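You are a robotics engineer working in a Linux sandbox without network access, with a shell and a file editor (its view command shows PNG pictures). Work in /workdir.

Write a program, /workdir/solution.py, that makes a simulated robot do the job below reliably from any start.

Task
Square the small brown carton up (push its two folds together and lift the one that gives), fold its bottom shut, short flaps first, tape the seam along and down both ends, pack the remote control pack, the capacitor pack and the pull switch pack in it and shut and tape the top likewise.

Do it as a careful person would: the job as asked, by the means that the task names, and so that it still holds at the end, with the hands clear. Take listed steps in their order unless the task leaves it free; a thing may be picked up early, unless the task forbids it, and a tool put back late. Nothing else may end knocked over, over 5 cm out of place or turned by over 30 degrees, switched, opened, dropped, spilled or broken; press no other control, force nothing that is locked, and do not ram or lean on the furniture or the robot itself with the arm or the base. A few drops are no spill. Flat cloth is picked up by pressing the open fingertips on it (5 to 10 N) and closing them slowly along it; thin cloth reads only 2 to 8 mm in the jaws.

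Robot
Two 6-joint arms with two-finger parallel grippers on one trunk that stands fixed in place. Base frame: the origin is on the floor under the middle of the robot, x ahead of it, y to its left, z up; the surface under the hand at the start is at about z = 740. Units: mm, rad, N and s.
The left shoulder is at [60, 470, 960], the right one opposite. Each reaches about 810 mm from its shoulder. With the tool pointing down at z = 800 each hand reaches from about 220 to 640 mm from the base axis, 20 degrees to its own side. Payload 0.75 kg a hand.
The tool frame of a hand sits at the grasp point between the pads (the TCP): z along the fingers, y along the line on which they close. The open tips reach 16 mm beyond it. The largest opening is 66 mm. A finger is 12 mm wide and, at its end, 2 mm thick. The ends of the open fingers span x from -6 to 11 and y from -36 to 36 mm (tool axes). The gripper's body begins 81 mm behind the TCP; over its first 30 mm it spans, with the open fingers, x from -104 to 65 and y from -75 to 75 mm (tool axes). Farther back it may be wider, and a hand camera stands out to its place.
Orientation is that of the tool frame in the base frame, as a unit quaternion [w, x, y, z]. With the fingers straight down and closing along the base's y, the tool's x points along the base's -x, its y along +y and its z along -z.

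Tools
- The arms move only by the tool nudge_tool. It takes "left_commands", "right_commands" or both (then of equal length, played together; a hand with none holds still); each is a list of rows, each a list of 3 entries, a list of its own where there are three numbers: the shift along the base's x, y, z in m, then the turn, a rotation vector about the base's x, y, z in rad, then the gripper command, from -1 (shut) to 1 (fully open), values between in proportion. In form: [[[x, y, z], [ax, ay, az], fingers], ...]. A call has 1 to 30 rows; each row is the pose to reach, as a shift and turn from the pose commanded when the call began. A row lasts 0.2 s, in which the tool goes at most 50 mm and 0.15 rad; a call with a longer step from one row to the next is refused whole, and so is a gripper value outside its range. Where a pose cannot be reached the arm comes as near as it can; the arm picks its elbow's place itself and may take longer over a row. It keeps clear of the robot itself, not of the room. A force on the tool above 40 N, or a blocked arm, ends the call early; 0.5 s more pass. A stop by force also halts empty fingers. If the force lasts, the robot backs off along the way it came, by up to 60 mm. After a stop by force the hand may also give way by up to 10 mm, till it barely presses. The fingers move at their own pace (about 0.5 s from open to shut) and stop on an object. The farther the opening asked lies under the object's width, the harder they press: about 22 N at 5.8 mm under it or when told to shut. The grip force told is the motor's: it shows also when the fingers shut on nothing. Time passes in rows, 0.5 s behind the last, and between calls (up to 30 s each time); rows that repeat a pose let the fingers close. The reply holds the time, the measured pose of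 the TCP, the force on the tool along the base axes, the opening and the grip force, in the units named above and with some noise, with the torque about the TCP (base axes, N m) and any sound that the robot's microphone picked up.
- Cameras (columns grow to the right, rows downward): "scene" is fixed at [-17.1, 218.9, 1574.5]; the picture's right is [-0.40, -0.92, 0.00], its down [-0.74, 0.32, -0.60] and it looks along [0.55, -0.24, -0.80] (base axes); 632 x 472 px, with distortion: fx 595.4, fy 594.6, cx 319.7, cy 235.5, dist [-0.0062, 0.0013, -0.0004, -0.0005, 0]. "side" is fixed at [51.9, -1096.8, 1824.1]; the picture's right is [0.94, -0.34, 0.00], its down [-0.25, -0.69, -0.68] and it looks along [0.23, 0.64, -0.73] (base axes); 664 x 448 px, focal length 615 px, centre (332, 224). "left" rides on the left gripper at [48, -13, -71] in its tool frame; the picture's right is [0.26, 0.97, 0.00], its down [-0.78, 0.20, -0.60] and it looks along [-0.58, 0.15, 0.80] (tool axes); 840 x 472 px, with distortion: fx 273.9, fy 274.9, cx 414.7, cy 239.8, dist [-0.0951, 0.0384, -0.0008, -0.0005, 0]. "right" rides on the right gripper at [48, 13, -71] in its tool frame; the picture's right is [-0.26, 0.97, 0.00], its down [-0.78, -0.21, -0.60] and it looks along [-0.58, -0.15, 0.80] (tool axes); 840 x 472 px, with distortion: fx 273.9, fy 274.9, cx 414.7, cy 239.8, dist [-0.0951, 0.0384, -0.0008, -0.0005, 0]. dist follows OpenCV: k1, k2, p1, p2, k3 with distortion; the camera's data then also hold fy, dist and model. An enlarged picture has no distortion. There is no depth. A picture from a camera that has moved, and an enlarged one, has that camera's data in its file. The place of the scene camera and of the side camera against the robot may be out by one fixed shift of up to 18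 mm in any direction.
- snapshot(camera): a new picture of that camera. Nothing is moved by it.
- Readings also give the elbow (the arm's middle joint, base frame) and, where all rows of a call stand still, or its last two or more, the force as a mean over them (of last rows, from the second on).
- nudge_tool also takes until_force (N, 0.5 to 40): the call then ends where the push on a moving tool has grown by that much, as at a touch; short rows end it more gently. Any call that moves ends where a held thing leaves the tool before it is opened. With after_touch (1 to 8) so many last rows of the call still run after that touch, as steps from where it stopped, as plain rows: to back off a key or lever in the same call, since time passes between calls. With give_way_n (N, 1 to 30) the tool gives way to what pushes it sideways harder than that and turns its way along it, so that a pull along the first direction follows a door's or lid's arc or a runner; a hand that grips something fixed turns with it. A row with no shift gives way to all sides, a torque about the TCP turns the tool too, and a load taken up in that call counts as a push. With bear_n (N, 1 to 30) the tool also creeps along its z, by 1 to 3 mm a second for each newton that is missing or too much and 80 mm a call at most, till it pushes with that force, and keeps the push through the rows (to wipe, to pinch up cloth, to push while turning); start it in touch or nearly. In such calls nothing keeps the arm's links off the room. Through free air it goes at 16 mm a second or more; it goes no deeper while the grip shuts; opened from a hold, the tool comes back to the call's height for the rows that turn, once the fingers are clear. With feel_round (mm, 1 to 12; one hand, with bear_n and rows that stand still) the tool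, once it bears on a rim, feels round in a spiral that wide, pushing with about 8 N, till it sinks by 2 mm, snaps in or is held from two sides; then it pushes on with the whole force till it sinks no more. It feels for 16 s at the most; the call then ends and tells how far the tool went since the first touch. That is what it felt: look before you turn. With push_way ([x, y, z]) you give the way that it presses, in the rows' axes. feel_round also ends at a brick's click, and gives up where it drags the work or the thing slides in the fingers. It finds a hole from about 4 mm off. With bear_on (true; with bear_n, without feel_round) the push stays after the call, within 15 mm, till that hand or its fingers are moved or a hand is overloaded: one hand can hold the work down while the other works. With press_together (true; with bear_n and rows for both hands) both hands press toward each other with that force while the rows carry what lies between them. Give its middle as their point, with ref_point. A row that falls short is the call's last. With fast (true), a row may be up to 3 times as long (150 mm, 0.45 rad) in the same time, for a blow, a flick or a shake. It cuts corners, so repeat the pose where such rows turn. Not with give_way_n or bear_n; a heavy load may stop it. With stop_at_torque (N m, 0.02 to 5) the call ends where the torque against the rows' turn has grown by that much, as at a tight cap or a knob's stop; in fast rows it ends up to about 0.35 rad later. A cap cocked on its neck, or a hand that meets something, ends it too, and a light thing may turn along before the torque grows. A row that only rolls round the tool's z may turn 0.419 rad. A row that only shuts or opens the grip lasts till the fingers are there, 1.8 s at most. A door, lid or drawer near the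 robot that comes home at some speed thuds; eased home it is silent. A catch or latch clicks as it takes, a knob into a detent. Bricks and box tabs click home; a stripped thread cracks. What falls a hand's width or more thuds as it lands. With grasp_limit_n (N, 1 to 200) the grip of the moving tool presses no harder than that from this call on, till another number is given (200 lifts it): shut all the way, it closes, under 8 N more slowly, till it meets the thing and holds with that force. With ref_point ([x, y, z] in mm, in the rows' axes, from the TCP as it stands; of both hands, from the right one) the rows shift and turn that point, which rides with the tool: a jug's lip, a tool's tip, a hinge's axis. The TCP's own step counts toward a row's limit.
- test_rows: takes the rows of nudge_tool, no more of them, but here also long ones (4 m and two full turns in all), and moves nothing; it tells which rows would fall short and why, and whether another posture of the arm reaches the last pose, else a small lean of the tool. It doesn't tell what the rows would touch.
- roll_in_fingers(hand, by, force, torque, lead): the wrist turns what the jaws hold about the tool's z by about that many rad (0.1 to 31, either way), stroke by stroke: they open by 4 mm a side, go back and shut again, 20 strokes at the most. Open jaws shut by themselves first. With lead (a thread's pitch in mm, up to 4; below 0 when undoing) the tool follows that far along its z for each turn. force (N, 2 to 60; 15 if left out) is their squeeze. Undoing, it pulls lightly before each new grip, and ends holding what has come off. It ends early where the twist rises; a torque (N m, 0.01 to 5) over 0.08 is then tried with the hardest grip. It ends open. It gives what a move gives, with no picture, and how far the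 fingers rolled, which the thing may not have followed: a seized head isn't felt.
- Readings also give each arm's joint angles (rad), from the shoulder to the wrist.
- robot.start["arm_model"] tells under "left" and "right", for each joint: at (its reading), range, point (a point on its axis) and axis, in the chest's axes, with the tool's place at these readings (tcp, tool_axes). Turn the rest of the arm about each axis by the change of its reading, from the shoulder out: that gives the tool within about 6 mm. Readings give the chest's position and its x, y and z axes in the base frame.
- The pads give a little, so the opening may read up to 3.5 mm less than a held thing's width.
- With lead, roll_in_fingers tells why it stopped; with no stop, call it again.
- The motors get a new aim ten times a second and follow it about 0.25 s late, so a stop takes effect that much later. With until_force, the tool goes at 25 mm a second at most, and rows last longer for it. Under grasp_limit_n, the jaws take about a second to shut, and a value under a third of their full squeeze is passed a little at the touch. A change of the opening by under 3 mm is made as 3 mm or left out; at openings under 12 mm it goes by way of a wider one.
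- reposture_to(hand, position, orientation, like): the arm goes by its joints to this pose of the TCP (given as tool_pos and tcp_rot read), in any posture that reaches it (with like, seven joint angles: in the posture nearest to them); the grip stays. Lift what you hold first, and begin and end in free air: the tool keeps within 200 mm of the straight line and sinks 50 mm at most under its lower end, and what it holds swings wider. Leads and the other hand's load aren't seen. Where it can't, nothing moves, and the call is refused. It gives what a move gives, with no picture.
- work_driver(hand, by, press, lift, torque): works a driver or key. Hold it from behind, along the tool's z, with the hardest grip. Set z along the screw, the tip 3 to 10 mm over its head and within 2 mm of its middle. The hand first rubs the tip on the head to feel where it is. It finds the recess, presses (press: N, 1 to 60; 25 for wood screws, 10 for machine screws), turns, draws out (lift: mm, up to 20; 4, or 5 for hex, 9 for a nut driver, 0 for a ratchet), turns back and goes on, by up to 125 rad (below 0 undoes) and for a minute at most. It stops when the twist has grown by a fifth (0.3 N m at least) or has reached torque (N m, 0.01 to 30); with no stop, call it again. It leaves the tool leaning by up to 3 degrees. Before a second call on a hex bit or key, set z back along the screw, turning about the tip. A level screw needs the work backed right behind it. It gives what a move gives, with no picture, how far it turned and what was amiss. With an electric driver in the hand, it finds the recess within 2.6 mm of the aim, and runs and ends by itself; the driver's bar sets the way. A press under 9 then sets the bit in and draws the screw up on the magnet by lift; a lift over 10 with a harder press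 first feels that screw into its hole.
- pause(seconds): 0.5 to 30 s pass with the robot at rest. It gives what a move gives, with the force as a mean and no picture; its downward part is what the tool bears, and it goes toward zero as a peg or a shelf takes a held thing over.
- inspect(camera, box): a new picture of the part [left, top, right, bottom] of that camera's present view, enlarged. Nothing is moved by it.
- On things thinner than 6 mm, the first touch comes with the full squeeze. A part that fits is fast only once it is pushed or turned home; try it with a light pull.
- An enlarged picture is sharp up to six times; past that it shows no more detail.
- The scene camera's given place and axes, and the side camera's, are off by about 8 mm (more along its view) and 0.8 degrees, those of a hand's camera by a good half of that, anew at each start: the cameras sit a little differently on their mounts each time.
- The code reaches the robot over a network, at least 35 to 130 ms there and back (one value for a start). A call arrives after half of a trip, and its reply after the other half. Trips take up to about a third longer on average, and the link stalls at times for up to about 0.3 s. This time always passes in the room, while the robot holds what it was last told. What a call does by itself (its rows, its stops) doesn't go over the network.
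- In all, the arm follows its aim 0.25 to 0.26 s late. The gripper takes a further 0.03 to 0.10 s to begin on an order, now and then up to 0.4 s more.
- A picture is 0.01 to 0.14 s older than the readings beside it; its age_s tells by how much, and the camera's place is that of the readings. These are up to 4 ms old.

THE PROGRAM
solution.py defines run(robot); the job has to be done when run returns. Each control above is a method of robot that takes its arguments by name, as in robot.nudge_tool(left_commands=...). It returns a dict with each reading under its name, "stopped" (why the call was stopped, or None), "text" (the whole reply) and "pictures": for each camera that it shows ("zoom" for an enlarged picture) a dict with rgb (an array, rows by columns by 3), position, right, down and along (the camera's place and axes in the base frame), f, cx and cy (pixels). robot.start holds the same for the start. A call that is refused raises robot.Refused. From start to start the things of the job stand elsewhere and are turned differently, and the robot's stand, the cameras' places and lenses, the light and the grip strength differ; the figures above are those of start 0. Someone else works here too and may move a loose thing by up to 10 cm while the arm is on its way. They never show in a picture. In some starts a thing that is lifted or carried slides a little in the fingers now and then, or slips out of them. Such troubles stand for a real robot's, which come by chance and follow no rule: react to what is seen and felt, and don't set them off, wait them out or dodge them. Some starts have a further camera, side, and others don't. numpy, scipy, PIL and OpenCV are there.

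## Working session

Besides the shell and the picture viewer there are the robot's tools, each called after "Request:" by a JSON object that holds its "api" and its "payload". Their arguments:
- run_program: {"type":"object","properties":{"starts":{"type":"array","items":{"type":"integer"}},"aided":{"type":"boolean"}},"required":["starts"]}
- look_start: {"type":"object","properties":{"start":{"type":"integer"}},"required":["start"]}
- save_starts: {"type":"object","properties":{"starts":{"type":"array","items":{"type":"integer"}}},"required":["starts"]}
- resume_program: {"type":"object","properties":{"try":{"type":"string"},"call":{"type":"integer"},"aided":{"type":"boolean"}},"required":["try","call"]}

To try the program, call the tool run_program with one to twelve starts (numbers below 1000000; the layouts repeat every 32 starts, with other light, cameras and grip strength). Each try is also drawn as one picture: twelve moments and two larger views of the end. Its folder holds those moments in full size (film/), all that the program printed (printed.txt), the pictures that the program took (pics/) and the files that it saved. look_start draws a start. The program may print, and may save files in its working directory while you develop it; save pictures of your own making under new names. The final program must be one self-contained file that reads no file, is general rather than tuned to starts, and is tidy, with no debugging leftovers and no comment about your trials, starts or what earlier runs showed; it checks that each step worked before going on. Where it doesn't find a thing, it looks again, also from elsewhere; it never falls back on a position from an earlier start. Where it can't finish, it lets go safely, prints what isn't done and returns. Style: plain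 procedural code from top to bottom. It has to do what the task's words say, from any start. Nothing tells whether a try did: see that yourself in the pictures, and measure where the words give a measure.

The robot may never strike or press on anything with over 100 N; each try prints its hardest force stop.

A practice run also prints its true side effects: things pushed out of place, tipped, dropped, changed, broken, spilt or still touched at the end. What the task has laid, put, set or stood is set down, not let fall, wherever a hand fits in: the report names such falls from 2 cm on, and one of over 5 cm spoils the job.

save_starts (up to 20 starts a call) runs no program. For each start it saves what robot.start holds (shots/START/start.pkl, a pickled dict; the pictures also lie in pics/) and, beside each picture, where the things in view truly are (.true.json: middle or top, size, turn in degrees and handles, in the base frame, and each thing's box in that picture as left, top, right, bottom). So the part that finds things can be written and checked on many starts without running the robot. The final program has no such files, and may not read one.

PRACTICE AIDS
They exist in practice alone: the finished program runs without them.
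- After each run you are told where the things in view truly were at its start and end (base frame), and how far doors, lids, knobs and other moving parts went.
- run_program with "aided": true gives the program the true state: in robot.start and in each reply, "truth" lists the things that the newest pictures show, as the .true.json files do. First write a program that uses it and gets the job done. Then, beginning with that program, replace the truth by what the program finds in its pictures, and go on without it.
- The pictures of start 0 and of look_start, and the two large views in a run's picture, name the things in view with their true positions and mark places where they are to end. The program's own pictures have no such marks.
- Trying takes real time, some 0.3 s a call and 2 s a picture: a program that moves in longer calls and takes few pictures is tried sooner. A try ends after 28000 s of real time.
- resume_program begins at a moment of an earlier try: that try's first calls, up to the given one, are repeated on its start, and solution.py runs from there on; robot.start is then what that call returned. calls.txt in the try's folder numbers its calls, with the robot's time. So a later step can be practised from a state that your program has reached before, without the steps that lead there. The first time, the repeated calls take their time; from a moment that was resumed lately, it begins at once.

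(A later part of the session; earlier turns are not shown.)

```bash
cd /workdir; cat src/p4_tape.py
```

```text
# ---------------------------------------------------------------- the tape gun

ROLLER = V(139.5, -47.5, 0)    # in the gun's axes
GUN_WEIGHT = 3.4
STAND = blocks(((-26, 0, 735), 0, (200, 600, 98)))
HELD_GUN = blocks(((-90, -16.5, 0), 0, (63, 10, 15)), *[((35, 9, 0), by, (53.8, 7.1, 24)) for by in range(0, 180, 15)])


def gun_in_hand(swung, grasp):
    """The gun's middle and axes in the tool's axes, hanging by that angle from a grasp point on its handle."""
    axes = np.array([[cosd(swung), 0, sind(swung)], [0, -1, 0], [sind(swung), 0, -cosd(swung)]]).T
    return -axes @ grasp, axes


def carry_gun(middle, axes):
    STATE['gun'] = middle, axes
    ARM['left'].update(push_at=middle + axes @ ROLLER, load=GUN_WEIGHT, load_at=middle + axes @ V(25, 0, -5))


def gun_pose(roller, way, forward_by):
    """The left hand's pose with the roller at a point, the nose down and the handle leaning along `way`."""
    middle, axes = STATE['gun']
    nose, axle = -Z * cosd(forward_by) - way * sind(forward_by), np.cross(Z, way)
    gun = np.column_stack([nose, np.cross(axle, nose), axle])
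    R = gun @ axes.T
    return roller - gun @ ROLLER - R @ middle, R


def gun_grasp(place, up=0):
    nose = heading(place[2])
    side = np.cross(Z, nose)
    return V(*place[:2], TABLE + 23 + up) - nose * 43 - side * 16.5, frame(-Z, -side)


def held_gun_outline(view, shape):
    """The handle's and the roll's outline, and the near rim of the roll's face."""
    block, local, _ = outline(view, shape, 10)
    rim = [[heading(a + by) * r + (125, 25.5, 24) for by, r in ((-5, 54), (5, 54), (0, 53))]
           for a in range(120, 225, 10)]
    return np.r_[block, [0] * len(rim)], np.vstack([local, rim]), np.arange(len(block) + len(rim)) < len(block)


def see_gun_in_hand():
    """Finds how the gun hangs in the left hand: how far swung, where gripped, how twisted and pried."""
    def hanging(x):
        middle, axes = gun_in_hand(x[0], V(x[1], -17, x[2]))
        askew = rotvec(axes @ np.radians([x[3], 0, x[4]]))
        return askew @ middle, askew @ axes

    def model(x, view):
        middle, axes = hanging(x)
        return moved(HELD_GUN, arm['R'] @ axes, O, arm['p'] + arm['R'] @ middle)

    def fit(guess):
        return refine([view], model, V(*guess, 0), V(.8, 6, 4, 1.5, .3), V(1, -1, 0), (24, 12, 6, 3), held_gun_outline)
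    arm, view = ARM['left'], dict(snapshot('left'), hidden=False)
    guesses = (48, -52, -13, -1), (48, -40, -10, -1), (48, -62, -15, -1), (41, -50, 10, -1), (48, -50, -12, -8)
    x, met, _ = max(map(fit, guesses), key=lambda result: result[1])
    if met < .3 or x[2] > 3:
        raise RuntimeError('the tape gun does not hang in the hand as it should')
    carry_gun(*hanging(x))


def take_gun():
    """Takes the gun by its handle, lightly at first, so that it swings nose down against the hand."""
    for attempt in range(4):
        place = find_thing(GUN, STATE['things'][GUN], 130, ['left'])
        if place[3]:
            STATE['gun_astray'] = True
            break
        swing('left', *gun_grasp(place, 150), .6)
        go('left', gun_grasp(place, 70))
        settle('left')
        seen = fit_gun([snapshot('left')], place, 20, 0, [0])
        if seen is None or norm(seen - place) > 8:
            shift('left', Z * 150)
            continue
        go('left', gun_grasp(seen), step=12)
        settle('left')
        set_grip('left', -1, 2, grasp_limit_n=13)
        if not 12 < ARM['left']['opening'] < 29:
            set_grip('left', .6)
            shift('left', Z * 200)
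            continue
        STATE.setdefault('gun_home', seen)
        STATE['gun'] = gun_in_hand(0, V(-42, -16.5, -7))
        shift('left', Z * 135, step=12)
        set_grip('left', -1, 3, grasp_limit_n=200)
        shift('left', Z * 100, step=20)
        see_gun_in_hand()
        go('left', gun_pose(V(400, 330, 900), Y, 0), by_joints=True)
        return
    raise RuntimeError('the tape gun could not be taken')


def put_gun_back():
    """Sets the gun's nose on the table where it lay and lowers the handle about it."""
    def handle(angle, up=0):
        return nose_tip + Z * up + turn(np.cross(Z, nose), angle) @ (Z * 21 - nose * 195), R
    place = STATE['gun_home']
    nose, R = heading(place[2]), gun_grasp(place)[1]
    nose_tip = gun_grasp(place, -22)[0] + nose * 190
    arm, beside = ARM['left'], gun_pose(V(400, 330, 930), Y, 0)
    roller = arm['aim_p'] + arm['aim_R'] @ arm['push_at']
    if roller[1] < 290:
        clear = STATE['carton']['middle'][2] + 145
        go('left', (*drawn_in('left', arm['aim_p'] + Z * max(0, clear - roller[2]), arm['aim_R']), None, O), step=15)
        go('left', gun_pose(V(370, 280, max(clear, 930)), Y, 0), by_joints=True)
    go('left', (*beside, None, O), by_joints=True)
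    go('left', handle(45, 60), by_joints=True)
    go('left', handle(45, 10), step=12)
    ARM['left'].update(push_at=O, load=1.5)
    go('left', handle(45), handle(39), handle(29), step=8, grasp_limit_n=13)
    ARM['left'].update(load=0)
    go('left', handle(20), handle(10), handle(0), step=8, dwell=1)
    set_grip('left', .5, 2, grasp_limit_n=200)
    del STATE['gun']
    STATE['things'][GUN] = place.copy()
    shift('left', Z * 150)


def gun_is_home():
    """Whether the gun lies where it belongs; one that has slipped from the hand is sought."""
    if STATE.get('gun_astray'):
        place, home = find_thing(GUN, STATE['things'][GUN], 220), STATE['gun_home']
        STATE['gun_astray'] = place[3] or norm(place[:2] - home[:2]) > 35 or abs(wrap(place[2] - home[2])) > 18
    return not STATE.get('gun_astray')


def handle_end(place, behind, roll, by, aside=0, raised=0, up=0):
    """A grasp across the handle, `behind` the gun's middle, with the handle raised about the nose by an angle.

    The hand leans `by` toward the nose and `aside` across it. If the gun is on edge, it comes along the handle.
    """
    middle, axes = gun_frame(place)
    nose, length = axes[:, 0], behind + 150
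    if place[3] == ON_EDGE:
        return middle + axes @ V(-behind, -16.5, 0), axes @ rz(aside) @ ry(90 + by) @ rz(roll)
    point = middle + axes @ V(150, -16.5, 0) + Z * (up - 8 - 17 * sind(raised))
    return point + length * (Z * sind(raised) - nose * cosd(raised)), turn(nose, aside) @ lean(nose, by, roll)


def slide_gun(place):
    """Slides the gun out into the open under a fingertip; one that is on edge is laid over, away from the robot."""
    middle, axes = gun_frame(place)
    R = lean(X, np.interp(place[0], (350, 600), (0, 25)))
    if place[3] == ON_EDGE:
        way = axes[:, 2] * np.copysign(110, axes[0, 2])
        p, push = middle + axes[:, 0] * 20 + Z * 15 - way / 2 - R @ TIP, O
    else:
        way = np.r_[np.clip((320, 340) - place[:2], -80, 80), 0]
        p, push = middle + axes[:, 0] * 20 + Z * (26 + 4 * place[3]) - R @ TIP, unit(way) * 4 - Z * 10
    swing('left', *drawn_in('left', p + Z * 150, R), -1)
    go('left', (p + Z * 15,))
    settle('left')
    expect()
    go('left', (p,), (p, None, None, push * Z), step=5, dwell=1)
    go('left', (p + way, None, None, push), step=10, dwell=1)
    shift('left', Z * 150)


def fetch_gun(carton):
    """Raises a gun that is amiss by its handle's end, lightly gripped so that it hangs, and lays it down at home.

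    It goes down with its nose trailing, for the roller would run off sideways under a push.
    """
    def merit(grasp):
        p, R = handle_end(place, *grasp)
        laid_down = handle_end(home, grasp[0], grasp[1] + 180 * rolled, 0)
        if not all(within_reach('left', *pose) for pose in ((p, R), (p - R[:, 2] * 60, R), laid_down)):
            return -np.inf
        room = min(clearance(hand_points(p - R[:, 2] * back, R, .3), others) for back in (0, 40, 80))
        return min(room, 14) - (abs(grasp[0] - 100) + abs(grasp[2]) + 2 * abs(grasp[3])) / 12

    def raising(by, up=0):
        if place[3] == ON_EDGE:
            about, lifted = middle + axes @ ROLLER, turn(axes[:, 2], by / 2)
            return drawn_in('left', about + lifted @ (p - about) + Z * up, lifted @ R)
        return drawn_in('left', *handle_end(place, behind, roll, by / 3, 0, by, up))

    def trailing(by, up=4):
        beyond, up = home + np.r_[heading(home[2]) * 1.3 * by, 0], up + 9 * (place[3] > 0)
        return drawn_in('left', *handle_end(beyond, behind + by / 2, roll + 180 * rolled, .65 * by, 0, by, up))
    place, home = STATE['things'][GUN], STATE['gun_home']
    (middle, axes), rolled = gun_frame(place), place[3] == ROLLED_OVER
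    others = obstacles(GUN) + [carton['shape'], STAND]
    grasps = grid((85, 100, 115), (0, 180), (-30, -15, 0, 15), (-28, -14, 0, 14, 28))
    grasp = behind, roll, _, _ = max(grasps, key=merit)
    if merit(grasp) < 2:
        slide_gun(place)
        return
    p, R = handle_end(place, *grasp)
    swing('left', *drawn_in('left', V(*p[:2], max(p[2] + 70, 930)) - R[:, 2] * 70, R), .3)
    go('left', (p - R[:, 2] * 60,))
    settle('left')
    go('left', (p,), step=12)
    settle('left')
    set_grip('left', -1, 2, grasp_limit_n=13)
    expect()
    if not 12 < ARM['left']['opening'] < 34:
        raise RuntimeError('the fingers missed the tape gun')
    ARM['left'].update(load=GUN_WEIGHT / 2, load_at=O)
    go('left', (p + Z * 25,), *map(raising, range(15, 76, 15)), step=15, by_joints=True)
    ARM['left'].update(load=GUN_WEIGHT)
    go('left', raising(75, 60), step=15, grasp_limit_n=200)
    go('left', trailing(70, 30), step=20, by_joints=True)
    ARM['left'].update(load=GUN_WEIGHT / 4)
    STATE['things'][GUN] = home.copy()
    go('left', *map(trailing, range(70, -1, -10)), step=12, dwell=1, by_joints=True)
    ARM['left'].update(load=0)
    set_grip('left', .3, 2)
    shift('left', Z * 150)


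def pressing_pose(carton, along, across, up, press=0, forward=0, turned=38, by=25):
    """The open right hand over the carton's top."""
    R = lean(rz(turned) @ carton['along'], by, 180)
    tip = carton['middle'] + carton['along'] * along + carton['across'] * across + Z * (57 + up)
    return tip - R @ TIP, R, 1, carton['along'] * forward - Z * press


def roller_pose(seam, along, up, forward_by, push=0, press=0):
    """The left hand's waypoint with the roller at a place in the carton's axes, set right by what was found amiss.

    It allows for the soft wrist, which lets the roller drift aside, and for the arm's reach.
    """
    drift = np.interp(along, (-126, -100, 60, 100, 125), (np.interp(up, (4, 50, 82), (0, -3.5, -6)), -4, -3.5, -.5, .5))
    point = seam['middle'] + rz(seam['yaw']) @ (V(along, -drift, up) + seam['amiss'])
    while forward_by > 60 and not within_reach('left', *gun_pose(point - Z * 3, seam['along'], forward_by)):
        forward_by -= 1
    return (*gun_pose(point, seam['along'], forward_by), None, seam['along'] * push - Z * press)


def roller_place(seam):
    return (ARM['left']['p'] + ARM['left']['R'] @ ARM['left']['push_at'] - seam['middle']) @ rz(seam['yaw'])


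def roll(seam, *stations, step=8, dwell=0):
    go('left', *[roller_pose(seam, *station) for station in stations], step=step, dwell=dwell)


def tape_near_end(seam, held):
    """Rolls the tape up the near end. It rips where it is laid; if it doesn't, the roller tries a little aside."""
    def against(*stations, step=8):
        both(*[(roller_pose(seam, along, up, 0, push), holding_pose(held, 0, 20, max(0, push - 1.5)))
               for along, up, push in stations], step=step, dwell=1)
    amiss, aside, low = seam['amiss'], seam['amiss'][1], 13 if seam['kind'][1] else 6
    roll(seam, (-145, low, 0), step=20)
    settle('left')
    for push, more in ((6, 0), (7, 8), (7, -8), (9, 0)):
        STATE['heard'], amiss[:2] = '', (0, aside + more)
        against((-140, low, 0), (-128, low, 0), (-126, low, 5))
        amiss[0] = np.clip(roller_place(seam)[0] + 126, -10, 12)
        against((-126, low, push), (-126, 28, push), (-126, 50, push), step=6)
        if 'rip' in STATE['heard']:
            against((-126, 70, 5), (-125, 82, 3))
            amiss[0] = 0
            return
        against((-142, 45, 0), (-142, low, 0), step=12)
    raise RuntimeError('the tape did not stick')


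def tape_along(seam, held):
    """Rolls the tape along the seam; the right hand makes way and then presses down behind the roller."""
    roll(seam, (-108, 80, 3, 1), (-102, 68, 4, 1, 5), (-85, 66, 4, 2, 7))
    if roller_place(seam)[0] < -92:
        roll(seam, (-95, 82, 4, 1), (-85, 68, 4, 1, 5), (-75, 66, 4, 2, 7))
    if roller_place(seam)[0] < -92:
        raise RuntimeError('the roller did not get onto the flaps')
    go('right', holding_pose(held, 25), pressing_pose(seam, 80, -120, 90, turned=25, by=42), step=15)
    roll(seam, (-40, 66, 12, 2, 6), (0, 66, 15, 2, 6), (40, 66, 20, 2, 6), (75, 66, 30, 2, 6))
    go('right', pressing_pose(seam, 60, -140, 90, turned=25, by=42), pressing_pose(seam, -70, -120, 60, by=30),
       *[pressing_pose(seam, -80, -20, up, press) for up, press in ((25, 0), (0, 0), (0, 20))], step=20)


def tape_far_end(seam):
    """Rolls on till the roller drops over the edge, then down the far end, and tips the blade onto the tape.

    The gun lies nearly level for it, so that the wall does not pry it out of the fingers.
    """
    def against(up, forward_by, push, press=0, step=4):
        seam['amiss'][0] = roller_place(seam)[0] - 125
        both((roller_pose(seam, 125, up, forward_by, -push, press), pressing_pose(seam, -80, -20, 0, 20, .8 * push)),
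             step=step, dwell=1)
    level = 81 if seam['kind'][1] else 86
    roll(seam, (84, 66, 50, 2, 6), (92, 64, level, 2, 5), dwell=1)
    top = roller_place(seam)[2]
    for along in range(104, 141, 6):
        roll(seam, (along, top, level, 0, 4.5 if along < 108 else 3), step=4, dwell=1)
        if roller_place(seam)[2] < top - 6:
            break
    roll(seam, (roller_place(seam)[0] + 5, 48, level, 0, 2), step=4, dwell=1)
    for up, push in ((45, 3), (36, 4.5), (24, 5), (12, 5)):
        against(up, level, push, 1.5)
        seam['amiss'][1] -= .4
    STATE['heard'] = ''
    for forward_by in (55, 44, 38, 32, 26):
        if 'snap' not in STATE['heard']:
            against(16, forward_by, 5, step=8)


def run_tape(carton, held, aside):
    """Rolls the tape up the near end, along the seam and down the far end, and cuts it there.

    `held` is the carton as it stood when the right hand took over its flaps.
    """
    seam = dict(carton, amiss=V(0, aside, 0))
    way = gun_pose(V(295, 200, carton['middle'][2] + 100), heading(55), 0), roller_pose(seam, -130, 100, 3)
    go('left', *[drawn_in('left', *pose[:2]) for pose in (*way, roller_pose(seam, -150, 65, 3))])
    see_gun_in_hand()
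    tape_near_end(seam, held)
    tape_along(seam, held)
    tape_far_end(seam)
    roll(seam, (165, 30, 30), (175, 80, 30), step=15)
    go('right', pressing_pose(carton, -80, -20, 0), pressing_pose(carton, -80, -20, 25), step=12)
    withdraw(60, 50)


def is_taped(carton):
    """Whether the flaps are shut and the tape runs along the seam and down both ends."""
    if carton['flaps'].min() < 70:
        return False
    c, t = carton['middle'], carton['along']
    views = [look_from(h, V(*(c + SIDE[h] * (t * 250 + carton['across'] * 80))[:2], 1070).clip(230 * X - 999 * Y),
                       c + SIDE[h] * t * 80, Z) for h in HANDS]
    seam = taped_points(sum(views, []), carton, c + Z * 54 + np.linspace(-100, 100, 11)[:, None] * t)
    ends = [taped_points(view, carton, c + SIDE[h] * t * 113.5 + V(40, 30, 22, 10)[:, None] * Z)
            for h, view in zip(HANDS, views) if view]
    return len(ends) == 2 and seam.sum() >= 9 and np.all(ends)


# ---------------------------------------------------------------- packing

# For each pack: its place in the carton (along, across) and how hard it may be gripped.
PACKING = {'remote control pack': (25, -32, 14), 'capacitor pack': (60, 33, 11), 'pull switch pack': (-37, 33, 11)}


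def pack_grasp(name, place, h, by, outward, skew, off):
    """A grasp across a pack, `off` from its middle, the hand leaning `by` along it and `outward` across it."""
    toward = heading(place[2] % 180)
    askew = rz(SIDE[h] * skew) @ toward
    R = turn(askew, -outward) @ lean(-SIDE[h] * askew, by)
    height = max(size_of(name, place)[2] - 24, 9 + 33 * sind(outward) * cosd(by))
    return V(*place[:2], TABLE + height) + SIDE[h] * toward * off - R @ TIP, R


def pack_release(name, carton, h, off):
    along, across, _ = PACKING[name]
    t = -SIDE[h] * carton['along']
    R = turn(carton['along'], 12 * np.sign(across)) @ lean(t, 22)
    return carton['middle'] + t * (along - off - 6) + carton['across'] * across + Z * .75 * (PACKS[name][2] - 38), R


def best_grasp(name, carton):
    """The merit and the figures of the grasp on a pack that is best within reach and clear of all else."""
    others, options = obstacles(name) + [carton['shape']], []
    offs = {'remote control pack': (10, 22, 34), 'capacitor pack': (12,), 'pull switch pack': (-20,)}[name]
    for h in HANDS if name == 'remote control pack' else ('right',):
        for by, outward, skew, off in grid((22, 30, 37), (0, 7, 13), (0, 12), offs):
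            p, R = pack_grasp(name, STATE['things'][name], h, by, outward, skew, off)
            reach = max(wrist_reach(h, *pose) for pose in ((p, R), (p + Z * 60, R), pack_release(name, carton, h, off)))
            options.append((12 - max(0, reach - 572) / 2 - (by + 2 * outward + skew + off - offs[0] - 22) / 10,
                            h, by, outward, skew, off))
    best = (-np.inf,)
    for merit, *grasp in sorted(options, reverse=True):
        if merit > best[0]:
            p, R = pack_grasp(name, STATE['things'][name], *grasp)
            room = min(clearance(hand_points(p + d, R), others) for d in (O, Z * 30, Z * 60, R @ Z * -35, R @ Z * -80))
            best = max(best, (merit - max(0, 12 - room), *grasp))
    return best


def packing_place(name, carton):
    """Where the carton, its long flaps spread, leaves most room to take a pack; where it stands, if that will do."""
    def merit(place):
        spread = carton_at(*place, 90, (-77, 0, -77, 0), *carton['kind'])
        return best_grasp(name, spread)[0] - 2 * (not is_at(carton, place)) - norm(place[:2] - (335, 10)) / 60
    xs = [max(x, STATE['edge'] + 70) for x in (300, 330)]
    return max([*grid(xs, np.arange(-50, 71, 30), [90]), V(*carton['fit'][:2], 90)], key=merit)


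def is_packed(name, carton):
    """Whether a pack is in the carton. One that is neither there nor known on the table is sought."""
    if name in STATE['things']:
        return False
    for aside in (-60, -130):
        views = look_from('right', V(carton['middle'][0], carton['middle'][1] + aside, 1120), carton['middle'], Z + Y)
        if any(shows_pack(view, carton, name) for view in views):
            return True
    place = find_thing(name, V(*STATE['last_held'][:2], 90, 0), 170)
    if np.all(np.abs((V(*place[:2], 0) - carton['middle']) @ rz(carton['yaw']))[:2] < (LONG / 2, WIDE / 2)):
        del STATE['things'][name]
    return name not in STATE['things']


def pack(name, carton):
    """Takes a pack from the table and sets it into the carton."""
    _, h, *grasp = best_grasp(name, carton)
    place = STATE['things'][name]
    p, R = pack_grasp(name, place, h, *grasp)
    above = drawn_in(h, p + Z * 170 - R[:, 2] * 70, R)
    swing(h, *above, 1)
    go(h, (p - R[:, 2] * 80,))
    settle(h)
    seen = fit_pack(name, [snapshot(h)], place, 20, (0, 1))
    if seen is None or norm(seen - place) > 14:
        go(h, above)
        park(h)
        seen = find_thing(name, place, 130)
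        if norm(seen - place) > 8 or seen[3] != place[3]:
            return
        swing(h, *above, 1)
    STATE['things'][name], width = seen, size_of(name, seen)[1]
    p, R = pack_grasp(name, seen, h, *grasp)
    go(h, (p - R[:, 2] * 45, R))
    settle(h)
    for back in (12, 0):
        go(h, (p - R[:, 2] * back,), step=12)
        if ARM[h]['force'][2] > 10:
            raise RuntimeError('the fingers came down on the ' + name)
    settle(h)
    set_grip(h, -1, 2, grasp_limit_n=PACKING[name][2])
    if abs(ARM[h]['opening'] - width) > 8:
        raise RuntimeError('the fingers missed the ' + name)
    del STATE['things'][name]
    STATE['pack'] = h, p, R, width
    q, Q = pack_release(name, carton, h, grasp[3])
    shift(h, Z * 60, step=12)
    go(h, drawn_in(h, V(p[0] - 30, p[1] + SIDE[h] * 10, 965), R), drawn_in(h, q + Z * 185, Q), (q + Z * 70,), step=22)
    settle(h)
    expect(carton)
    go(h, (q,), step=10)
    let_go_of_pack()
    go(h, (q + Z * 70,), drawn_in(h, q + Z * 165, Q), step=20)


def let_go_of_pack():
    h, _, _, width = STATE.pop('pack')
    STATE['last_held'] = ARM[h]['p']
    set_grip(h, (width + 7) / 33 - 1, 2)
```

```bash
cd /workdir; cat src/p5_job.py; cat src/dev1.py; cat src/x3.py; cat tools/b.sh; cat tools/dall.sh; cat tools/dry2.py
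```

```text
# ---------------------------------------------------------------- the job

def free_hands():
    """Lets go of the carton, puts back what the hands carry and takes them up and away."""
    def rise(h, to):
        p, R = ARM[h]['aim_p'], ARM[h]['aim_R']
        away = V(0, SIDE[h] * 40, np.clip(to - p[2], 0, 220))
        go(h, drawn_in(h, p - R[:, 2] * 25, R), drawn_in(h, p + away, R), step=15)
    for h in HANDS:
        hold_still(h)
    if 'gun' in STATE and ARM['left']['opening'] < 8:
        STATE['things'][GUN], STATE['gun_astray'] = V(*ARM['left']['p'][:2], 0, 0), True
        ARM['left'].update(push_at=O, load=0)
        del STATE['gun']
    if 'pack' in STATE:
        h, p, R, width = STATE['pack']
        if ARM[h]['opening'] > width - 10:
            rise(h, 980)
            go(h, drawn_in(h, V(*p[:2], 965), R), (p + Z * 60,), (p,), step=12)
        let_go_of_pack()
    for h in HANDS:
        if h == 'right' or 'gun' not in STATE:
            if ARM[h]['opening'] > 1 or ARM[h]['p'][2] > TABLE + 100:
                set_grip(h, min(1, (ARM[h]['opening'] + 20) / 33 - 1))
        rise(h, 1060)
    if 'gun' in STATE:
        put_gun_back()


def back_off():
    """Frees the hands after a trouble, even if more troubles come on the way."""
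    for attempt in range(3):
        try:
            return free_hands()
        except STATE['troubles'] as trouble:
            print('While freeing the hands: %s' % trouble)
            expect()
    raise RuntimeError('could not free the hands')


def work_till(done, act, what, tries=4):
    """Acts on the carton, looking at it after each attempt, till `done` holds for it."""
    for attempt in range(tries):
        carton = see_carton()
        if done(carton):
            return
        try:
            act(carton, attempt)
        except STATE['troubles'] as trouble:
            print('While trying to %s: %s' % (what, trouble))
            expect()
            back_off()
    if not done(see_carton()):
        raise RuntimeError('could not ' + what)


def bring_to(place, means, within=15, turned=6):
    work_till(lambda carton: is_at(carton, place, within, turned), lambda carton, attempt: means(carton, place),
              'move the carton')


def square_up():
    place = V(*roomiest(opening_points()), 90)
    bring_to(place + V(0, OPENING_SHIFT, 0), slide_flat, 12, 5)
    work_till(lambda carton: abs(carton['square'] - 90) < 12, open_carton, 'square the carton up', 6)


def stand_on_end():
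    def tip_up(carton, attempt):
        quarter_turn(carton, 0, 90, 0, 0, 20, carton_at(*carton['fit'][:4], standing=True))
    work_till(lambda carton: carton['kind'][0], tip_up, 'stand the carton on end')


def tidy_gun():
    work_till(lambda carton: gun_is_home(), lambda carton, attempt: fetch_gun(carton), 'put the tape gun back', 5)


def shut_and_tape():
    def tape(carton, attempt):
        tidy_gun()
        carton = see_carton()
        if not is_at(carton, place, 14, 5):
            shove(carton, place)
            carton = see_carton()
        fold_long_flaps(carton)
        shut = see_carton(['left'])
        expect(altered(shut, slice(4, 8), 90), altered(shut, LONG_FLAPS, 50))
        take_gun()
        run_tape(shut, carton, (0, -4, 4)[attempt % 3])
        put_gun_back()
    place = taping_place(see_carton())
    bring_to(place, drag, 10, 3.5)
    work_till(lambda carton: carton['fit'][SHORT_FLAPS].min() > 77, fold_short_flaps, 'fold the short flaps')
    work_till(is_taped, tape, 'tape the seam', 6)
    tidy_gun()


def turn_over():
    def tip_over(carton, attempt):
        x, y, yaw, square = carton['fit'][:4]
        if carton['kind'][0]:
            quarter_turn(carton, 90, 0, 90, 0, 20, carton_at(x, y, yaw, square, (90,) * 4))
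        else:
            quarter_turn(carton, 0, -90, 90, 30, 25, carton_at(x, y, yaw, 180 - square, standing=True, other_end=90))
    bring_to(V(*roomiest(turning_points()), 90), shove, 15, 7)
    work_till(lambda carton: carton['kind'] == (True, 90), tip_over, 'turn the carton over', 6)


def pack_all():
    def spread(carton, attempt):
        place = V(362, np.clip(carton['fit'][1], -40, 40), 90)
        if is_at(carton, place, 12):
            spread_long_flaps(carton)
        else:
            drag(carton, place)

    def pack_it(carton, attempt):
        if attempt > 1:
            find_thing(name, STATE['things'][name], 130)
        place = packing_place(name, carton)
        if is_at(carton, place):
            pack(name, carton)
        else:
            drag(carton, place)
    work_till(lambda carton: carton['fit'][LONG_FLAPS].max() < -62, spread, 'spread the long flaps', 6)
    for name in PACKS:
        work_till(lambda carton: is_packed(name, carton), pack_it, 'pack the ' + name, 9)


JOB = [('square the carton up', square_up), ('stand it on end', stand_on_end),
       ('shut and tape its bottom', shut_and_tape), ('turn it over', turn_over),
       ('pack the three packs', pack_all), ('shut and tape its top', shut_and_tape)]


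def run(robot):
    begin(robot)
    STATE['troubles'] = RuntimeError, ValueError, robot.Refused
    for h in HANDS:
        view_of(h, robot.start['pictures'][h])
    left_to_do = list(JOB)
    try:
        if not any(survey() for _ in range(3)):
            raise RuntimeError('the flat carton is not to be seen')
        while left_to_do:
            left_to_do[0][1]()
            del left_to_do[0]
    except Exception as trouble:
        print('Stopped: %s. Not done: %s.' % (trouble, ', '.join(what for what, _ in left_to_do)))
    for attempt in range(2):
        try:
            if left_to_do or attempt:
                back_off()
            for h in HANDS:
                park(h)
            return
        except STATE['troubles'] as trouble:
            print('While taking the hands away: %s' % trouble)
# ---- dev: truth logs, marks at each step, truth as a fallback for vision
def _c(n): return V(*DEV['T'][n]['centre'])
def true_carton(T=None, seen=None, gauge=None):
    T = T or DEV['T']; c = lambda n: V(*T[n]['centre'])
    try: a, b, f, k = c('c left wall'), c('c right wall'), c('c'), c('c back wall')
    except KeyError: return None
    mid = (a + b + f + k) / 4; t = a - b; t *= np.sign(t[1] + .3*t[0]); yaw = np.degrees(np.arctan2(t[1], t[0])); v = k - f
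    w = V(*T['c left wall']['axis']); standing = abs(w[2]) > .7
    if standing: sq = (np.degrees(np.arctan2(v[1], v[0])) - yaw) % 180
    else: sq = np.degrees(np.arctan2(abs(v[2]), -np.sign(v[2]) * v @ unit(t)))
    if not standing and abs(v[2]) < 20: sq = T['c left wall']['now']
    up = Z if standing else -np.cross(unit(t), Z); ends = {}
    for e in ('top', 'bottom'):
        fl = {n: T[n] for n in T if n.startswith('c ') and n.endswith(e)}
        ends[bool((np.mean([V(*x['pivot']) for x in fl.values()], 0) - mid) @ up > 0)] = fl
    if len(ends) < 2: return None
    other = np.mean([x['now'] for x in ends[False].values()])
    m = carton_at(*mid[:2], yaw, sq, (0,)*4, standing, 90 if other > 45 else 0); hinge = m['shape'][0][0::3]
    flaps = [0]*4
    for n, x in ends[True].items(): flaps[norm(hinge - c({'left': 'c left wall', 'right': 'c right wall', 'front': 'c', 'back': 'c back wall'}[n.split()[1]]), axis=1).argmin()] = x['now']
    g = DEV.get('gauge', O) if gauge is None else gauge
    out = carton_like(m, np.r_[mid[:2] + g[:2], yaw + g[2], sq, flaps]); out['dz'] = mid[2] - m['middle'][2]; out['other'] = [round(x['now']) for x in ends[False].values()]
    return out
def true_thing(name):
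    t = DEV['T'].get('red tape gun' if name == GUN else name)
    return None if t is None else np.r_[V(*t['centre'][:2], t['yaw']) + DEV.get('gauge', O), 0]
def true_gun():
    t = DEV['T']['red tape gun']; s = ARM['left']; c = V(*t['centre']); d = V(*t['handles'][0]) - c
    R0 = s['R'] @ gun_in_hand(40, O)[1]
    def res(w):
        R = rotvec(w) @ R0
        return np.r_[R @ V(-93.6, -16.5, 0) - d, 2*(np.degrees(np.arccos(np.clip(R[2, 2], -1, 1))) - t['tilt']), 80*np.cross(R[:, 0], heading(t['yaw']))[2], .5*w]
    R = rotvec(least_squares(res, V(.01, .01, .01)).x) @ R0
    return s['R'].T @ (c + DEV.get('gauge', O) * (1, 1, 0) - s['p']), s['R'].T @ R
def gun_words(m, g): return 'beta %.0f pry %.1f lean %.1f tcp %s roller %s' % (np.degrees(np.arctan2(g[2, 0], -g[2, 2])), np.degrees(np.arcsin(g[1, 0])), np.degrees(np.arcsin(g[1, 2])), f1(-g.T @ m), f0(m + g @ ROLLER))
_survey = survey
def survey():
    ok = _survey()
    if ok and DEV['T']:
        t = true_carton(gauge=O) or STATE['carton']; DEV['gauge'] = STATE['carton']['fit'][:3] - t['fit'][:3]
        print('survey', f0(STATE['carton']['fit'][:3]), 'gauge', f1(DEV['gauge']), 'edge', STATE['edge'], *[f0(wrap(p - true_thing(n), 180)) for n, p in STATE['things'].items() if true_thing(n) is not None])
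    return ok
_see_carton, _fit_carton = see_carton, fit_carton
TRUST = False
def fit_carton(views, guesses):
    c, met = _fit_carton(views, guesses); DEV['met'] = met
    if met <= .6: print('    poor look', f0(c['fit']), round(met, 2))
    return c, met
def see_carton(hands=HANDS):
    new = bool(STATE['guesses']); DEV['tag'] = 'carton'; c = _see_carton(hands); DEV['tag'] = None
    if new:
        t = true_carton() if DEV['T'] else None
        print('    carton', f0(c['fit']), 'm%.2f' % DEV['met'], *(['| off', f0(c['fit'] - t['fit']), 'dz', round(t['dz'])] if t and (np.any(np.abs(c['fit'] - t['fit']) > V(5, 5, 3, 4, 9, 9, 9, 9)) or abs(t['dz']) > 4) else []))
    return c
_see_gun = see_gun_in_hand
def see_gun_in_hand():
    DEV['tag'] = 'gun'; _see_gun(); DEV['tag'] = None
    m, g = STATE['gun']; t = true_gun() if 'red tape gun' in DEV['seen'] else None
    print('    gun', round(np.degrees(np.arctan2(g[2, 0], -g[2, 2]))), f0(-g.T @ m), *(['off', f0((m + g @ ROLLER - t[0] - t[1] @ ROLLER) @ g)] if t else []))
_taped_points = taped_points
def taped_points(views, carton, points):
    r = _taped_points(views, carton, points)
    if len(points) > 5: print('    seam', r.sum())
    else: print('    end', '+-'[int((points[0] - carton['middle']) @ carton['along'] < 0)], ''.join('.#'[int(x)] for x in _taped_points(views, carton, points[0] + (7 - np.arange(14) * 5)[:, None] * Z)))
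    return r
_shows_pack = shows_pack
def shows_pack(view, carton, name):
    r = _shows_pack(view, carton, name); t = DEV['T'].get(name)
    print('    in carton', r, *([f0((V(*t['centre']) - carton['middle']) @ rz(carton['yaw']))] if t else [])); return r
TRACE = open('trace.txt', 'w'); _call1 = call
def call(name, **k):
    import sys
    r = _call1(name, **k); f = sys._getframe(1); where = ''
    while f and not where:
        if f.f_code.co_name == DEV.get('step') or f.f_code.co_name.startswith('tape_'): where = '%s+%d' % (f.f_code.co_name[:12], f.f_lineno - f.f_code.co_firstlineno)
        f = f.f_back
    if where and name != 'snapshot':
        t = true_carton() if DEV['T'] else None; s = '%d %d %s' % (DEV['n'], DEV['clock'], where)
        for h in HANDS:
            if h + '_commands' in k or k.get('hand') == h or name == 'pause': s += ' %s%s F%s w%.0f' % (h[0], f0(ARM[h]['p']), f0(ARM[h]['force']), ARM[h]['opening'])
        if t: s += ' c%s z%d' % (f0(t['fit']), round(t['middle'][2] + t['dz']))
        if 'gun' in STATE and 'red tape gun' in DEV['seen'] and t:
            m, g = true_gun(); s += ' rol%s b%.0f' % (f0((ARM['left']['p'] + ARM['left']['R'] @ (m + g @ ROLLER) - t['middle']) @ rz(t['yaw'])), np.degrees(np.arctan2(g[2, 0], -g[2, 2])))
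            P = lambda p, R: f0((p + R @ ARM['left']['push_at'] - t['middle']) @ rz(t['yaw']))
            s += ' pry%.1f mod%s aim%s' % (np.degrees(np.arcsin(g[1, 0])), P(ARM['left']['p'], ARM['left']['R']), P(ARM['left']['aim_p'], ARM['left']['aim_R']))
        if DEV.get('step') == 'fetch_gun' and 'red tape gun' in DEV['seen']: g = DEV['T']['red tape gun']; s += ' GUN%s y%d t%d' % (f0(g['centre']), g['yaw'], g['tilt'])
        s += ' '.join(l[6:] for l in r['text'].split('\n') if l.startswith('heard'))
        builtins.print(s.replace(', ', ' '), file=TRACE, flush=True)
    return r
def _wrap(name):
    f = globals()[name]
    def g(*a, **k):
        DEV['k'] = DEV.get('k', 0) + 1; n = '%02d' % DEV['k']
        pickle.dump((ARM, {k: v for k, v in STATE.items() if k not in ('robot', 'troubles')}, {k: v for k, v in DEV.items() if k != 'pics'}), open(n + '.pkl', 'wb'))
        print(n, name, 'call', DEV['n'], 't', round(DEV['clock']), *[f0(x) if isinstance(x, np.ndarray) else x for x in a if isinstance(x, (np.ndarray, str, int))])
        DEV['step'] = name
        try: return f(*a, **k)
        finally: dump()
    globals()[name] = g
for _n in 'slide_flat open_carton quarter_turn shove drag fold_short_flaps spread_long_flaps fold_long_flaps take_gun run_tape put_gun_back fetch_gun pack back_off'.split(): _wrap(_n)
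_run = run
def run_from(robot, f, first, last=6, before=None):
    resume(robot, f); STATE['troubles'] = RuntimeError, robot.Refused; DEV['k'] -= 1
    try:
        if before: before()
        for what, step in JOB[first:last]: step()
    except STATE['troubles'] as e: print('Stopped:', e); back_off()
    for h in HANDS: park(h)
def run(robot):
    import traceback
    try: main(robot)
    except Exception: print(traceback.format_exc())
    print('END call', DEV['n'], 't', round(DEV['clock']), 'real', round(time.time() - DEV['t0'])); dump()
def main(robot): _run(robot)
def main(robot):
    def once():
        run_tape(STATE['carton'], STATE['carton'], 0)
        put_gun_back()
        is_taped(see_carton())
    run_from(robot, '088_start42/08.pkl', 6, 6, once)
#!/bin/bash
# b.sh files... : dev build = src/p*.py + dev0 + files
cd /workdir; cat src/p[0-9]_*.py src/dev0.py "$@" > solution.py; python3 -m py_compile solution.py && echo ok
#!/bin/bash
cd /workdir; (OMP_NUM_THREADS=1 python3 tools/dry2.py 0 1 2 3 4 5 6 7 8 9 10 11 24 "$@" > /tmp/d1.txt &  OMP_NUM_THREADS=1 python3 tools/dry2.py 12 13 14 15 16 17 18 19 20 21 22 23 "$@" > /tmp/d2.txt; wait); grep -hv " time " /tmp/d1.txt; echo; grep -hv " time " /tmp/d2.txt
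"""dry run of src/p*.py over the layouts: worst reach / clearances per call site"""
import sys, traceback, collections
exec(open('/workdir/tools/env2.py').read()); exec(open('/workdir/tools/body.py').read())
HP = {}
def body(h, a, w, tips=True):
    p, R, J, pts = forward(h, a); k = (h, round(w), tips)
    if k not in HP: HP[k] = handpts(h, w, tips)
    P = [p + HP[k] @ R.T, tube(pts[2], pts[3], 36), tube(pts[0], pts[2], 42)]
    if h == 'left' and 'gun' in STATE: P.append(p + (STATE['gun'][0] + GUNPTS @ STATE['gun'][1].T) @ R.T)
    return np.vstack(P)
WORST = collections.OrderedDict(); CUR = {}
def site():
    f = sys._getframe(2); out = []
    while f:
        n = f.f_code.co_filename
        if 'src/p' in n and 'p1_' not in n and f.f_code.co_name not in ('look_from', 'approach', 'work_till', '<lambda>', '<listcomp>', 'bring_to', 'run', 'roll', 'against'): out.append('%s:%d' % (f.f_code.co_name, f.f_lineno))
        f = f.f_back
    return ' < '.join(out[:2])
def note(s, k, v):
    w = WORST.setdefault(s, {})
    if k not in w or v < w[k][0]: w[k] = (v, CUR['s'])
def check(s, seqs, free):
    n = len(next(iter(seqs.values()))); others = obstacles(GUN if 'gun' in STATE or 'take_gun:5' in s else CUR.get('pack') if s.startswith('pack:') else None) + [CUR['leaf']]
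    cart = (STATE['guesses'] or [STATE['carton']])[0]['shape']
    for i in sorted(set(np.linspace(0, n-1, min(n, 12 if free else 7)).astype(int))):
        A = {h: seqs[h][i] if h in seqs else ARM[h]['aim'] for h in HANDS}
        P = {h: body(h, A[h], ARM[h]['opening']) for h in HANDS}
        note(s, 'gap', gap(P['left'][::2], P['right'][::2]))
        for h in seqs:
            q = P[h]; a = A[h]; p, R, J, pts = forward(h, a); st = q[(q[:, 0] < 174) & (abs(q[:, 1]) < 330)]
            if not s.startswith('put_gun_back'): note(s, 'tab', q[:, 2].min() - 740)
            if len(st): note(s, 'stand', st[:, 2].min() - 833)
            if pts[3][0] < 200 and abs(pts[3][1]) < 380: note(s, 'wristz', pts[3][2] - 935)
            note(s, h[0] + 'D', 600 - norm(pts[3] - pts[0]))
            if not free: note(s, h[0] + 'J5', abs(np.degrees(a[4])))
            note(s, h[0] + 'lim', np.degrees(min((a - JOINT_MIN)[[0,1,3,4,5]].min(), (JOINT_MAX - a).min())))
            low = q[q[:, 2] < 1020]
            if len(low):
                if 'why' in pat and any(x in s for x in pat):
                    for nm, sh in [('cart', cart)] + [('thing%d' % j, o) for j, o in enumerate(others)]:
                        for b in range(len(sh[0])):
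                            out = np.abs((low - sh[0][b]) @ sh[1][b]) - sh[2][b]; dd = norm(out.clip(0), axis=1) + out.max(1).clip(None, 0); j = dd.argmin()
                            if dd[j] < 4: print(CUR['s'], s, CUR.get('pack'), h, 'row', i, nm, b, 'd %.1f' % dd[j], 'tool', ((low[j] - p) @ R).round(), 'at', low[j].round(), 'carton', STATE['carton']['fit'][:3].round())
                note(s, 'things', clearance(low, others)); note(s, 'CART' if free else 'cart', clearance(low, [cart]))
def land(h, a, **k):
    set_aim(h, a, **k); ARM[h].update(read=a, p=ARM[h]['aim_p'], R=ARM[h]['aim_R'])
def play(rows, **o):
    s = site(); check(s, {h: [r[0] for r in rows[h]] for h in rows}, False); CUR['t'] += .2*len(next(iter(rows.values()))) + .8
    for h in rows:
        a, g, push = rows[h][-1]; land(h, a, grip=g, push=push); ARM[h]['opening'] = 33*(g+1)
        if g == -1 and ('take_gun' in s or 'gun' in STATE and h == 'left'): ARM[h]['opening'] = 18
        if g == -1 and s.startswith('pack:'): ARM[h]['opening'] = 49
    if 'tape_' in s or 'against' in s: STATE['heard'] += 'rip' + (' snap' if 'gun' in STATE and CUR.setdefault('rt', 0) > 17 else ''); CUR['rt'] = CUR.get('rt', 0) + 1
    else: CUR['rt'] = 0
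def reposture(h, a, trail):
    a0 = ARM[h].get('aim', a)
    if 'carton' in STATE: check(site(), {h: [a0 + (a - a0)*u for u in np.linspace(0, 1, 12)]}, True)
    CUR['t'] += 1.5 + np.abs(a - a0).max()
    land(h, a, command=tool(h, a), trail=trail, trim=np.zeros(6), push=O); return {'stopped': None}
def wait(t): CUR['t'] += t
def snapshot(h): CUR['t'] += .3; CUR['pics'] += 1; return None
DX = V(*eval(os.environ.get('DX', '0,0,0')))
def fit_carton(views, guesses):
    g = guesses[0]
    if CUR.pop('dragged', 0) and g['yaw'] < 60: g = altered(g, slice(3), g['fit'][:3] + DX)
    return g, 1
_drag = drag
def drag(c, place):
    _drag(c, place); CUR['dragged'] = 1
    if place[2] < 60: CUR['log'] += ' T%s' % place.round().astype(int)
def fit_gun(views, guess, *a): return STATE['things'][GUN]
def fit_pack(name, views, guess, *a): return STATE['things'][name]
def back_off(): raise
def see_gun_in_hand(): carry_gun(*gun_in_hand(48, V(-51, -17, -12.5)))
def taped_points(views, carton, points): return np.ones(len(points), bool)
def shows_pack(*a): return True
_look_from = look_from
def look_from(*a):
    r = _look_from(*a)
    if not r: print('no look', CUR['s'], sys._getframe(1).f_code.co_name, a[0], a[1].round(), a[2].round())
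    return r
_pack = pack
def pack(name, carton): CUR['log'] += ' %s%s' % (carton['fit'][:2].round().astype(int), np.round(best_grasp(name, carton)[0])) + '%s%d/%d/%d/%d' % (best_grasp(name, carton)[1][0], *best_grasp(name, carton)[2:]); CUR['pack'] = name; _pack(name, carton)
_view_of = view_of
def survey():
    d, T = CUR['shot']; th = {GUN: T.get('red tape gun', shot(25)[1]['red tape gun'] if CUR['s'] > 23 else dict(centre=[410, 380], yaw=10)), **{n: T[n] for n in PACKS}}
    STATE.update(carton=carton_at(*flat_truth(T), 2), guesses=[], edge=CUR['edge'], things={n: V(*t['centre'][:2], t['yaw'], 0) for n, t in th.items()})
    L = [t for n, t in T.items() if 'leaflet' in n or 'easel' in n]
    CUR['leaf'] = (V(*(L[0]['centre'] if L else (STATE['things']['remote control pack'][0] + 175, STATE['things']['remote control pack'][1] + 70, 873)))[None], (rz(L[0]['yaw'] + 90 if L else 0) @ ry(36))[None], V(3, 210, 164)[None])
    for h in HANDS: park(h)
    return True
class Rb:
    class Refused(Exception): pass
args = [a for a in sys.argv[1:] if a.isdigit()]; pat = [a for a in sys.argv[1:] if not a.isdigit()]
for s in [int(a) for a in args] or range(25):
    CUR.update(s=s, shot=shot(s), t=0, pics=0, log='', edge=200); Rb.start = CUR['shot'][0]
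    try: run(Rb)
    except Exception as e:
        tb = traceback.extract_tb(e.__traceback__); print(s, 'FAIL', repr(e)[:150], ' '.join('%s:%d' % (f.name, f.lineno) for f in tb[-7:]))
    if args: print(s, 'time', round(CUR['t']), 'pics', CUR['pics'], 'turn', turning_place() if 0 else '', 'tape', CUR.get('tp'), CUR['log'])
LIM = dict(gap=25, tab=8, stand=15, wristz=0, lD=18, rD=18, lJ5=18, rJ5=18, llim=4, rlim=4, things=12, CART=15, cart=-1e9 if 'cart' not in pat else 3)
for s, w in WORST.items():
    bad = ['%s %.0f@%d' % (k, *v) for k, v in w.items() if v[0] < LIM[k]]
    if bad and (not [p for p in pat if p not in ('cart', 'why')] or any(p in s for p in pat)): print(s.ljust(44), ' '.join(bad))
```

```bash
cd /workdir; cat src/dev0.py; cat tools/env2.py; cat tools/brief.sh; time python3 tools/dry2.py 5 101 2>&1 | tail -40
```

```text
# ---- dev hooks (not in the final program)
import builtins, pickle, time, copy
LOG = open('log.txt', 'w')
def print(*a, **k): builtins.print(' '.join(str(x) for x in a).replace(', ', ' '), file=LOG, flush=True)
DEV = dict(n=0, T={}, seen=[], pics=[], clock=0, t0=time.time())
def _short(n): return n.replace('small brown carton', 'c').replace(' flap', '')
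def _truth(r):
    if 'truth' in r:
        for t in r['truth']: DEV['T'][_short(t['name'])] = t
        DEV['seen'] = [_short(t['name']) for t in r['truth']]
    if 'clock' in r: DEV['clock'] = r['clock']
_call = call
def call(name, **k):
    r = _call(name, **k); DEV['n'] += 1; _truth(r)
    if r.get('stopped'): print('   STOP', DEV['n'], str(r['stopped'])[:100])
    for l in r['text'].split('\n'):
        if l.startswith('heard') and l.replace('rip', '').replace('snap', '').strip(', ') != 'heard:': print('   ', DEV['n'], l)
    if name in ('snapshot', 'inspect'):
        pic = next(iter(r['pictures'].values()))
        DEV['pics'].append(dict(n=DEV['n'], cam=k['camera'], meta={a: b for a, b in pic.items() if a != 'rgb'}, arms=copy.deepcopy(ARM), T=dict(DEV['T']), seen=DEV['seen'], tag=DEV.get('tag'), step=DEV.get('step'), gauge=DEV.get('gauge'), state=copy.deepcopy({a: b for a, b in STATE.items() if a not in ('robot', 'views', 'troubles')})))
    return r
def dump(): pickle.dump(DEV['pics'], open('pics.pkl', 'wb'))
def mark(name):
    pickle.dump((ARM, {k: v for k, v in STATE.items() if k != 'robot'}, {k: v for k, v in DEV.items() if k != 'pics'}), open(name + '.pkl', 'wb')); dump()
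    print('MARK', name, 'call', DEV['n'], 't', round(DEV['clock']), 'real', round(time.time() - DEV['t0']))
def resume(robot, f):
    a, s, d = pickle.load(open('/workdir/runs/' + f, 'rb'))
    for h in HANDS: ARM[h].update(a[h])
    STATE.update(s, robot=robot); DEV.update(d, t0=time.time())
    if 'left_tool_pos' in robot.start: take_readings(robot.start)
def f0(v): return np.round(np.asarray(v, float)).astype(int).tolist()
def f1(v): return np.round(np.asarray(v, float), 1).tolist()
import os, sys, pickle, glob, json
os.chdir('/workdir')
for _f in sorted(glob.glob('/workdir/src/p[0-9]_*.py')): exec(compile(open(_f).read(), _f, 'exec'))
np.set_printoptions(precision=2, suppress=True, linewidth=200)
def short(n): return n.replace('small brown carton', 'c').replace(' flap', '')
def shot(s):
    d = pickle.load(open(f'/workdir/shots/{s}/start.pkl', 'rb')); T = {}
    for f in glob.glob(f'/workdir/shots/{s}/pics/*.true.json'):
        for t in json.load(open(f))['things']: T[short(t['name'])] = t
    return d, T
def show(im, name='a'): cv2.imwrite(f'/workdir/view/{name}.png', np.ascontiguousarray(im[:, :, ::-1] if im.ndim == 3 else im))
def tile(ims, cols, w):
    ims = [cv2.resize(i if i.ndim == 3 else np.dstack([i]*3), (w, int(w*ims[0].shape[0]/ims[0].shape[1])), interpolation=cv2.INTER_AREA) for i in ims]
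    ims += [ims[0]*0]*(-len(ims) % cols)
    return np.vstack([np.hstack(ims[i:i+cols]) for i in range(0, len(ims), cols)])
class Fake:
    def __init__(s, d): s.start = d
def setarms(d):
    STATE.clear(); STATE.update(heard='')
    for arm in ARM.values():
        arm.clear(); arm.update(offset=np.zeros(6), holds=[], grip=1.0, push_at=O, load=0.0, load_at=O)
    take_readings(d)
    for h in HANDS: set_aim(h, ARM[h]['read'])
def draw(view, shape, pieces=None, edges=None, k=1, gamma=1):
    im = (255*(view['rgb']/255.)**gamma).astype(np.uint8); im[view['hidden']] = im[view['hidden']]//2 + np.uint8([0,0,70])
    im = cv2.resize(im, None, fx=k, fy=k, interpolation=cv2.INTER_CUBIC)
    if shape is not None:
        if pieces is None: pieces = outline(view, shape)
        a, b, n = piece_pixels(view, shape, pieces); q = lambda p: tuple(int(v) for v in np.clip((p*k+(k-1)/2)*16, -1e5, 1e5))
        for s, e, o in zip(a, b, pieces[2]): cv2.line(im, q(s), q(s*.3+e*.7), (0,0,255) if o else (0,200,0), 1, cv2.LINE_AA, 4)
        if edges:
            for p in edges['pixel']: cv2.circle(im, q(p), 24, (255,0,255), -1, cv2.LINE_AA, 4)
    return im
def runpics(run):
    P = pickle.load(open(f'/workdir/runs/{run}/pics.pkl', 'rb')); F = [f for f in sorted(glob.glob(f'/workdir/runs/{run}/pics/*.png'), key=lambda f: int(os.path.basename(f).split('_')[0])) if not os.path.basename(f).startswith('000_')]
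    for p, f in zip(P, F): p['file'] = f
    return P
def loadview(p, keep=()):
    for h in HANDS:
        k = {a: ARM[h][a] for a in keep if a in ARM[h]}; ARM[h].update(p['arms'][h]); ARM[h].update(k)
        ARM[h]['p'], ARM[h]['R'] = tool(h, ARM[h]['read'] + ARM[h]['offset'])
    return view_of(p['cam'], dict(p['meta'], rgb=cv2.imread(p['file'])[:, :, ::-1].copy()))
def flat_truth(T):
    if 'c left wall' in T and 'c right wall' in T:
        a, b = V(*T['c left wall']['centre']), V(*T['c right wall']['centre'])
        return V(*((a+b)/2)[:2], np.degrees(np.arctan2(*(a-b)[1::-1])))
    y = T['c inside']['yaw']; return V(*(V(*T['c left wall']['centre']) + heading(y)*110)[:2], y+180)
DEV = {}
_d = open('/workdir/src/dev1.py').read(); exec(_d[:_d.index('_survey = survey')])
def looks(run):
    """groups of carton pictures: (views' records, truth, guesses)"""
    out = []
    for p in runpics(run):
        if p['tag'] != 'carton': continue
        if out and p['n'] - out[-1][-1]['n'] <= 3 and p['cam'] != out[-1][-1]['cam'] and len(out[-1]) < 2: out[-1].append(p)
        else: out.append([p])
    return out
def truth_of(g): return true_carton(g[-1]['T'], gauge=g[-1]['gauge'] if g[-1]['gauge'] is not None else O)
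def views_of(g):
    STATE.update(g[-1]['state']); return [loadview(p) for p in g]
def f0(v): return np.round(np.asarray(v, float)).astype(int).tolist()
def f1(v): return np.round(np.asarray(v, float), 1).tolist()
#!/bin/bash
# brief.sh run: compact logs
cd /workdir; for R in runs/$1_*; do echo "== $R"; cat $R/log.txt | grep -v "^    carton.*m0.[0-9]*$" | sed -E 's/^([0-9]+) ([a-z_]+) call ([0-9]+) t [0-9]+.*/\2@\3/; s/^ +/ /; s/slide_flat/sl/; s/open_carton/op/; s/quarter_turn/q/; s/fold_short_flaps/sh/; s/fold_long_flaps/lo/; s/take_gun/tk/; s/run_tape/tp/; s/put_gun_back/pb/; s/spread_long_flaps/sp/' | tr '\n' ' ' | cut -c1-${W:-1800}; echo; done
5 time 900 pics 56 turn  tape None  T[333  20  41] [300  70]12.0r22/0/0/10 [300  70]12.0r22/0/0/12 [300  70]12.0r22/0/0/-20 T[354   0  42]
Traceback (most recent call last):
  File "/workdir/tools/dry2.py", line 96, in <module>
    CUR.update(s=s, shot=shot(s), t=0, pics=0, log='', edge=200); Rb.start = CUR['shot'][0]
                         ~~~~^^^
  File "<string>", line 7, in shot
FileNotFoundError: [Errno 2] No such file or directory: '/workdir/shots/101/start.pkl'
real	0m44.302s
user	0m44.074s
sys	0m0.144s
```

```bash
cd /workdir; time tools/dall.sh 2>&1 | cut -c1-200
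```

```text
slide_flat:189 < square_up:65                stand 4@6
slide_flat:190 < square_up:65                stand 4@6
open_carton:225 < square_up:66               tab -0@3
open_carton:229 < square_up:66               tab 4@5
open_carton:230 < square_up:66               tab -0@3
open_carton:235 < square_up:66               tab -0@1 things 11@0
open_carton:238 < square_up:66               tab 5@8
open_carton:240 < square_up:66               tab 5@1
take_gun:79 < tape:89                        tab 7@0 things 10@0
take_gun:81 < tape:89                        tab 7@0 things 10@0
tape_along:271 < run_tape:313                gap 24@2
tape_far_end:295 < run_tape:314              llim 2@0 things -3@7
tape_far_end:300 < run_tape:314              things 7@7
pack:419 < pack_it:123                       tab 4@11 things 10@2
pack:423 < pack_it:123                       tab 4@11 things 10@2

slide_flat:186 < square_up:65                rD 17@20
slide_flat:189 < square_up:65                rD 17@20
slide_flat:190 < square_up:65                rD 17@20
open_carton:225 < square_up:66               tab -0@12 things 11@21
open_carton:229 < square_up:66               tab 4@23
open_carton:230 < square_up:66               tab -0@12 things 11@21
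open_carton:235 < square_up:66               tab -0@12 things 10@21
open_carton:238 < square_up:66               tab 5@23
open_carton:240 < square_up:66               tab 5@15
see_carton:88 < shut_and_tape:93             CART 15@23
take_gun:79 < tape:89                        tab 7@12 things 10@21
take_gun:81 < tape:89                        tab 7@12 things 10@21
tape_along:271 < run_tape:313                gap 24@15
tape_far_end:295 < run_tape:314              llim 2@12
pack:419 < pack_it:123                       tab 4@17 rD 17@20 rlim 3@20 things -0@18
pack:423 < pack_it:123                       tab 4@18 rD 17@20 rlim 3@20 things -0@18
pack:429 < pack_it:123                       rD 17@20 things 10@18
real	6m29.726s
user	11m16.962s
sys	0m0.469s
```

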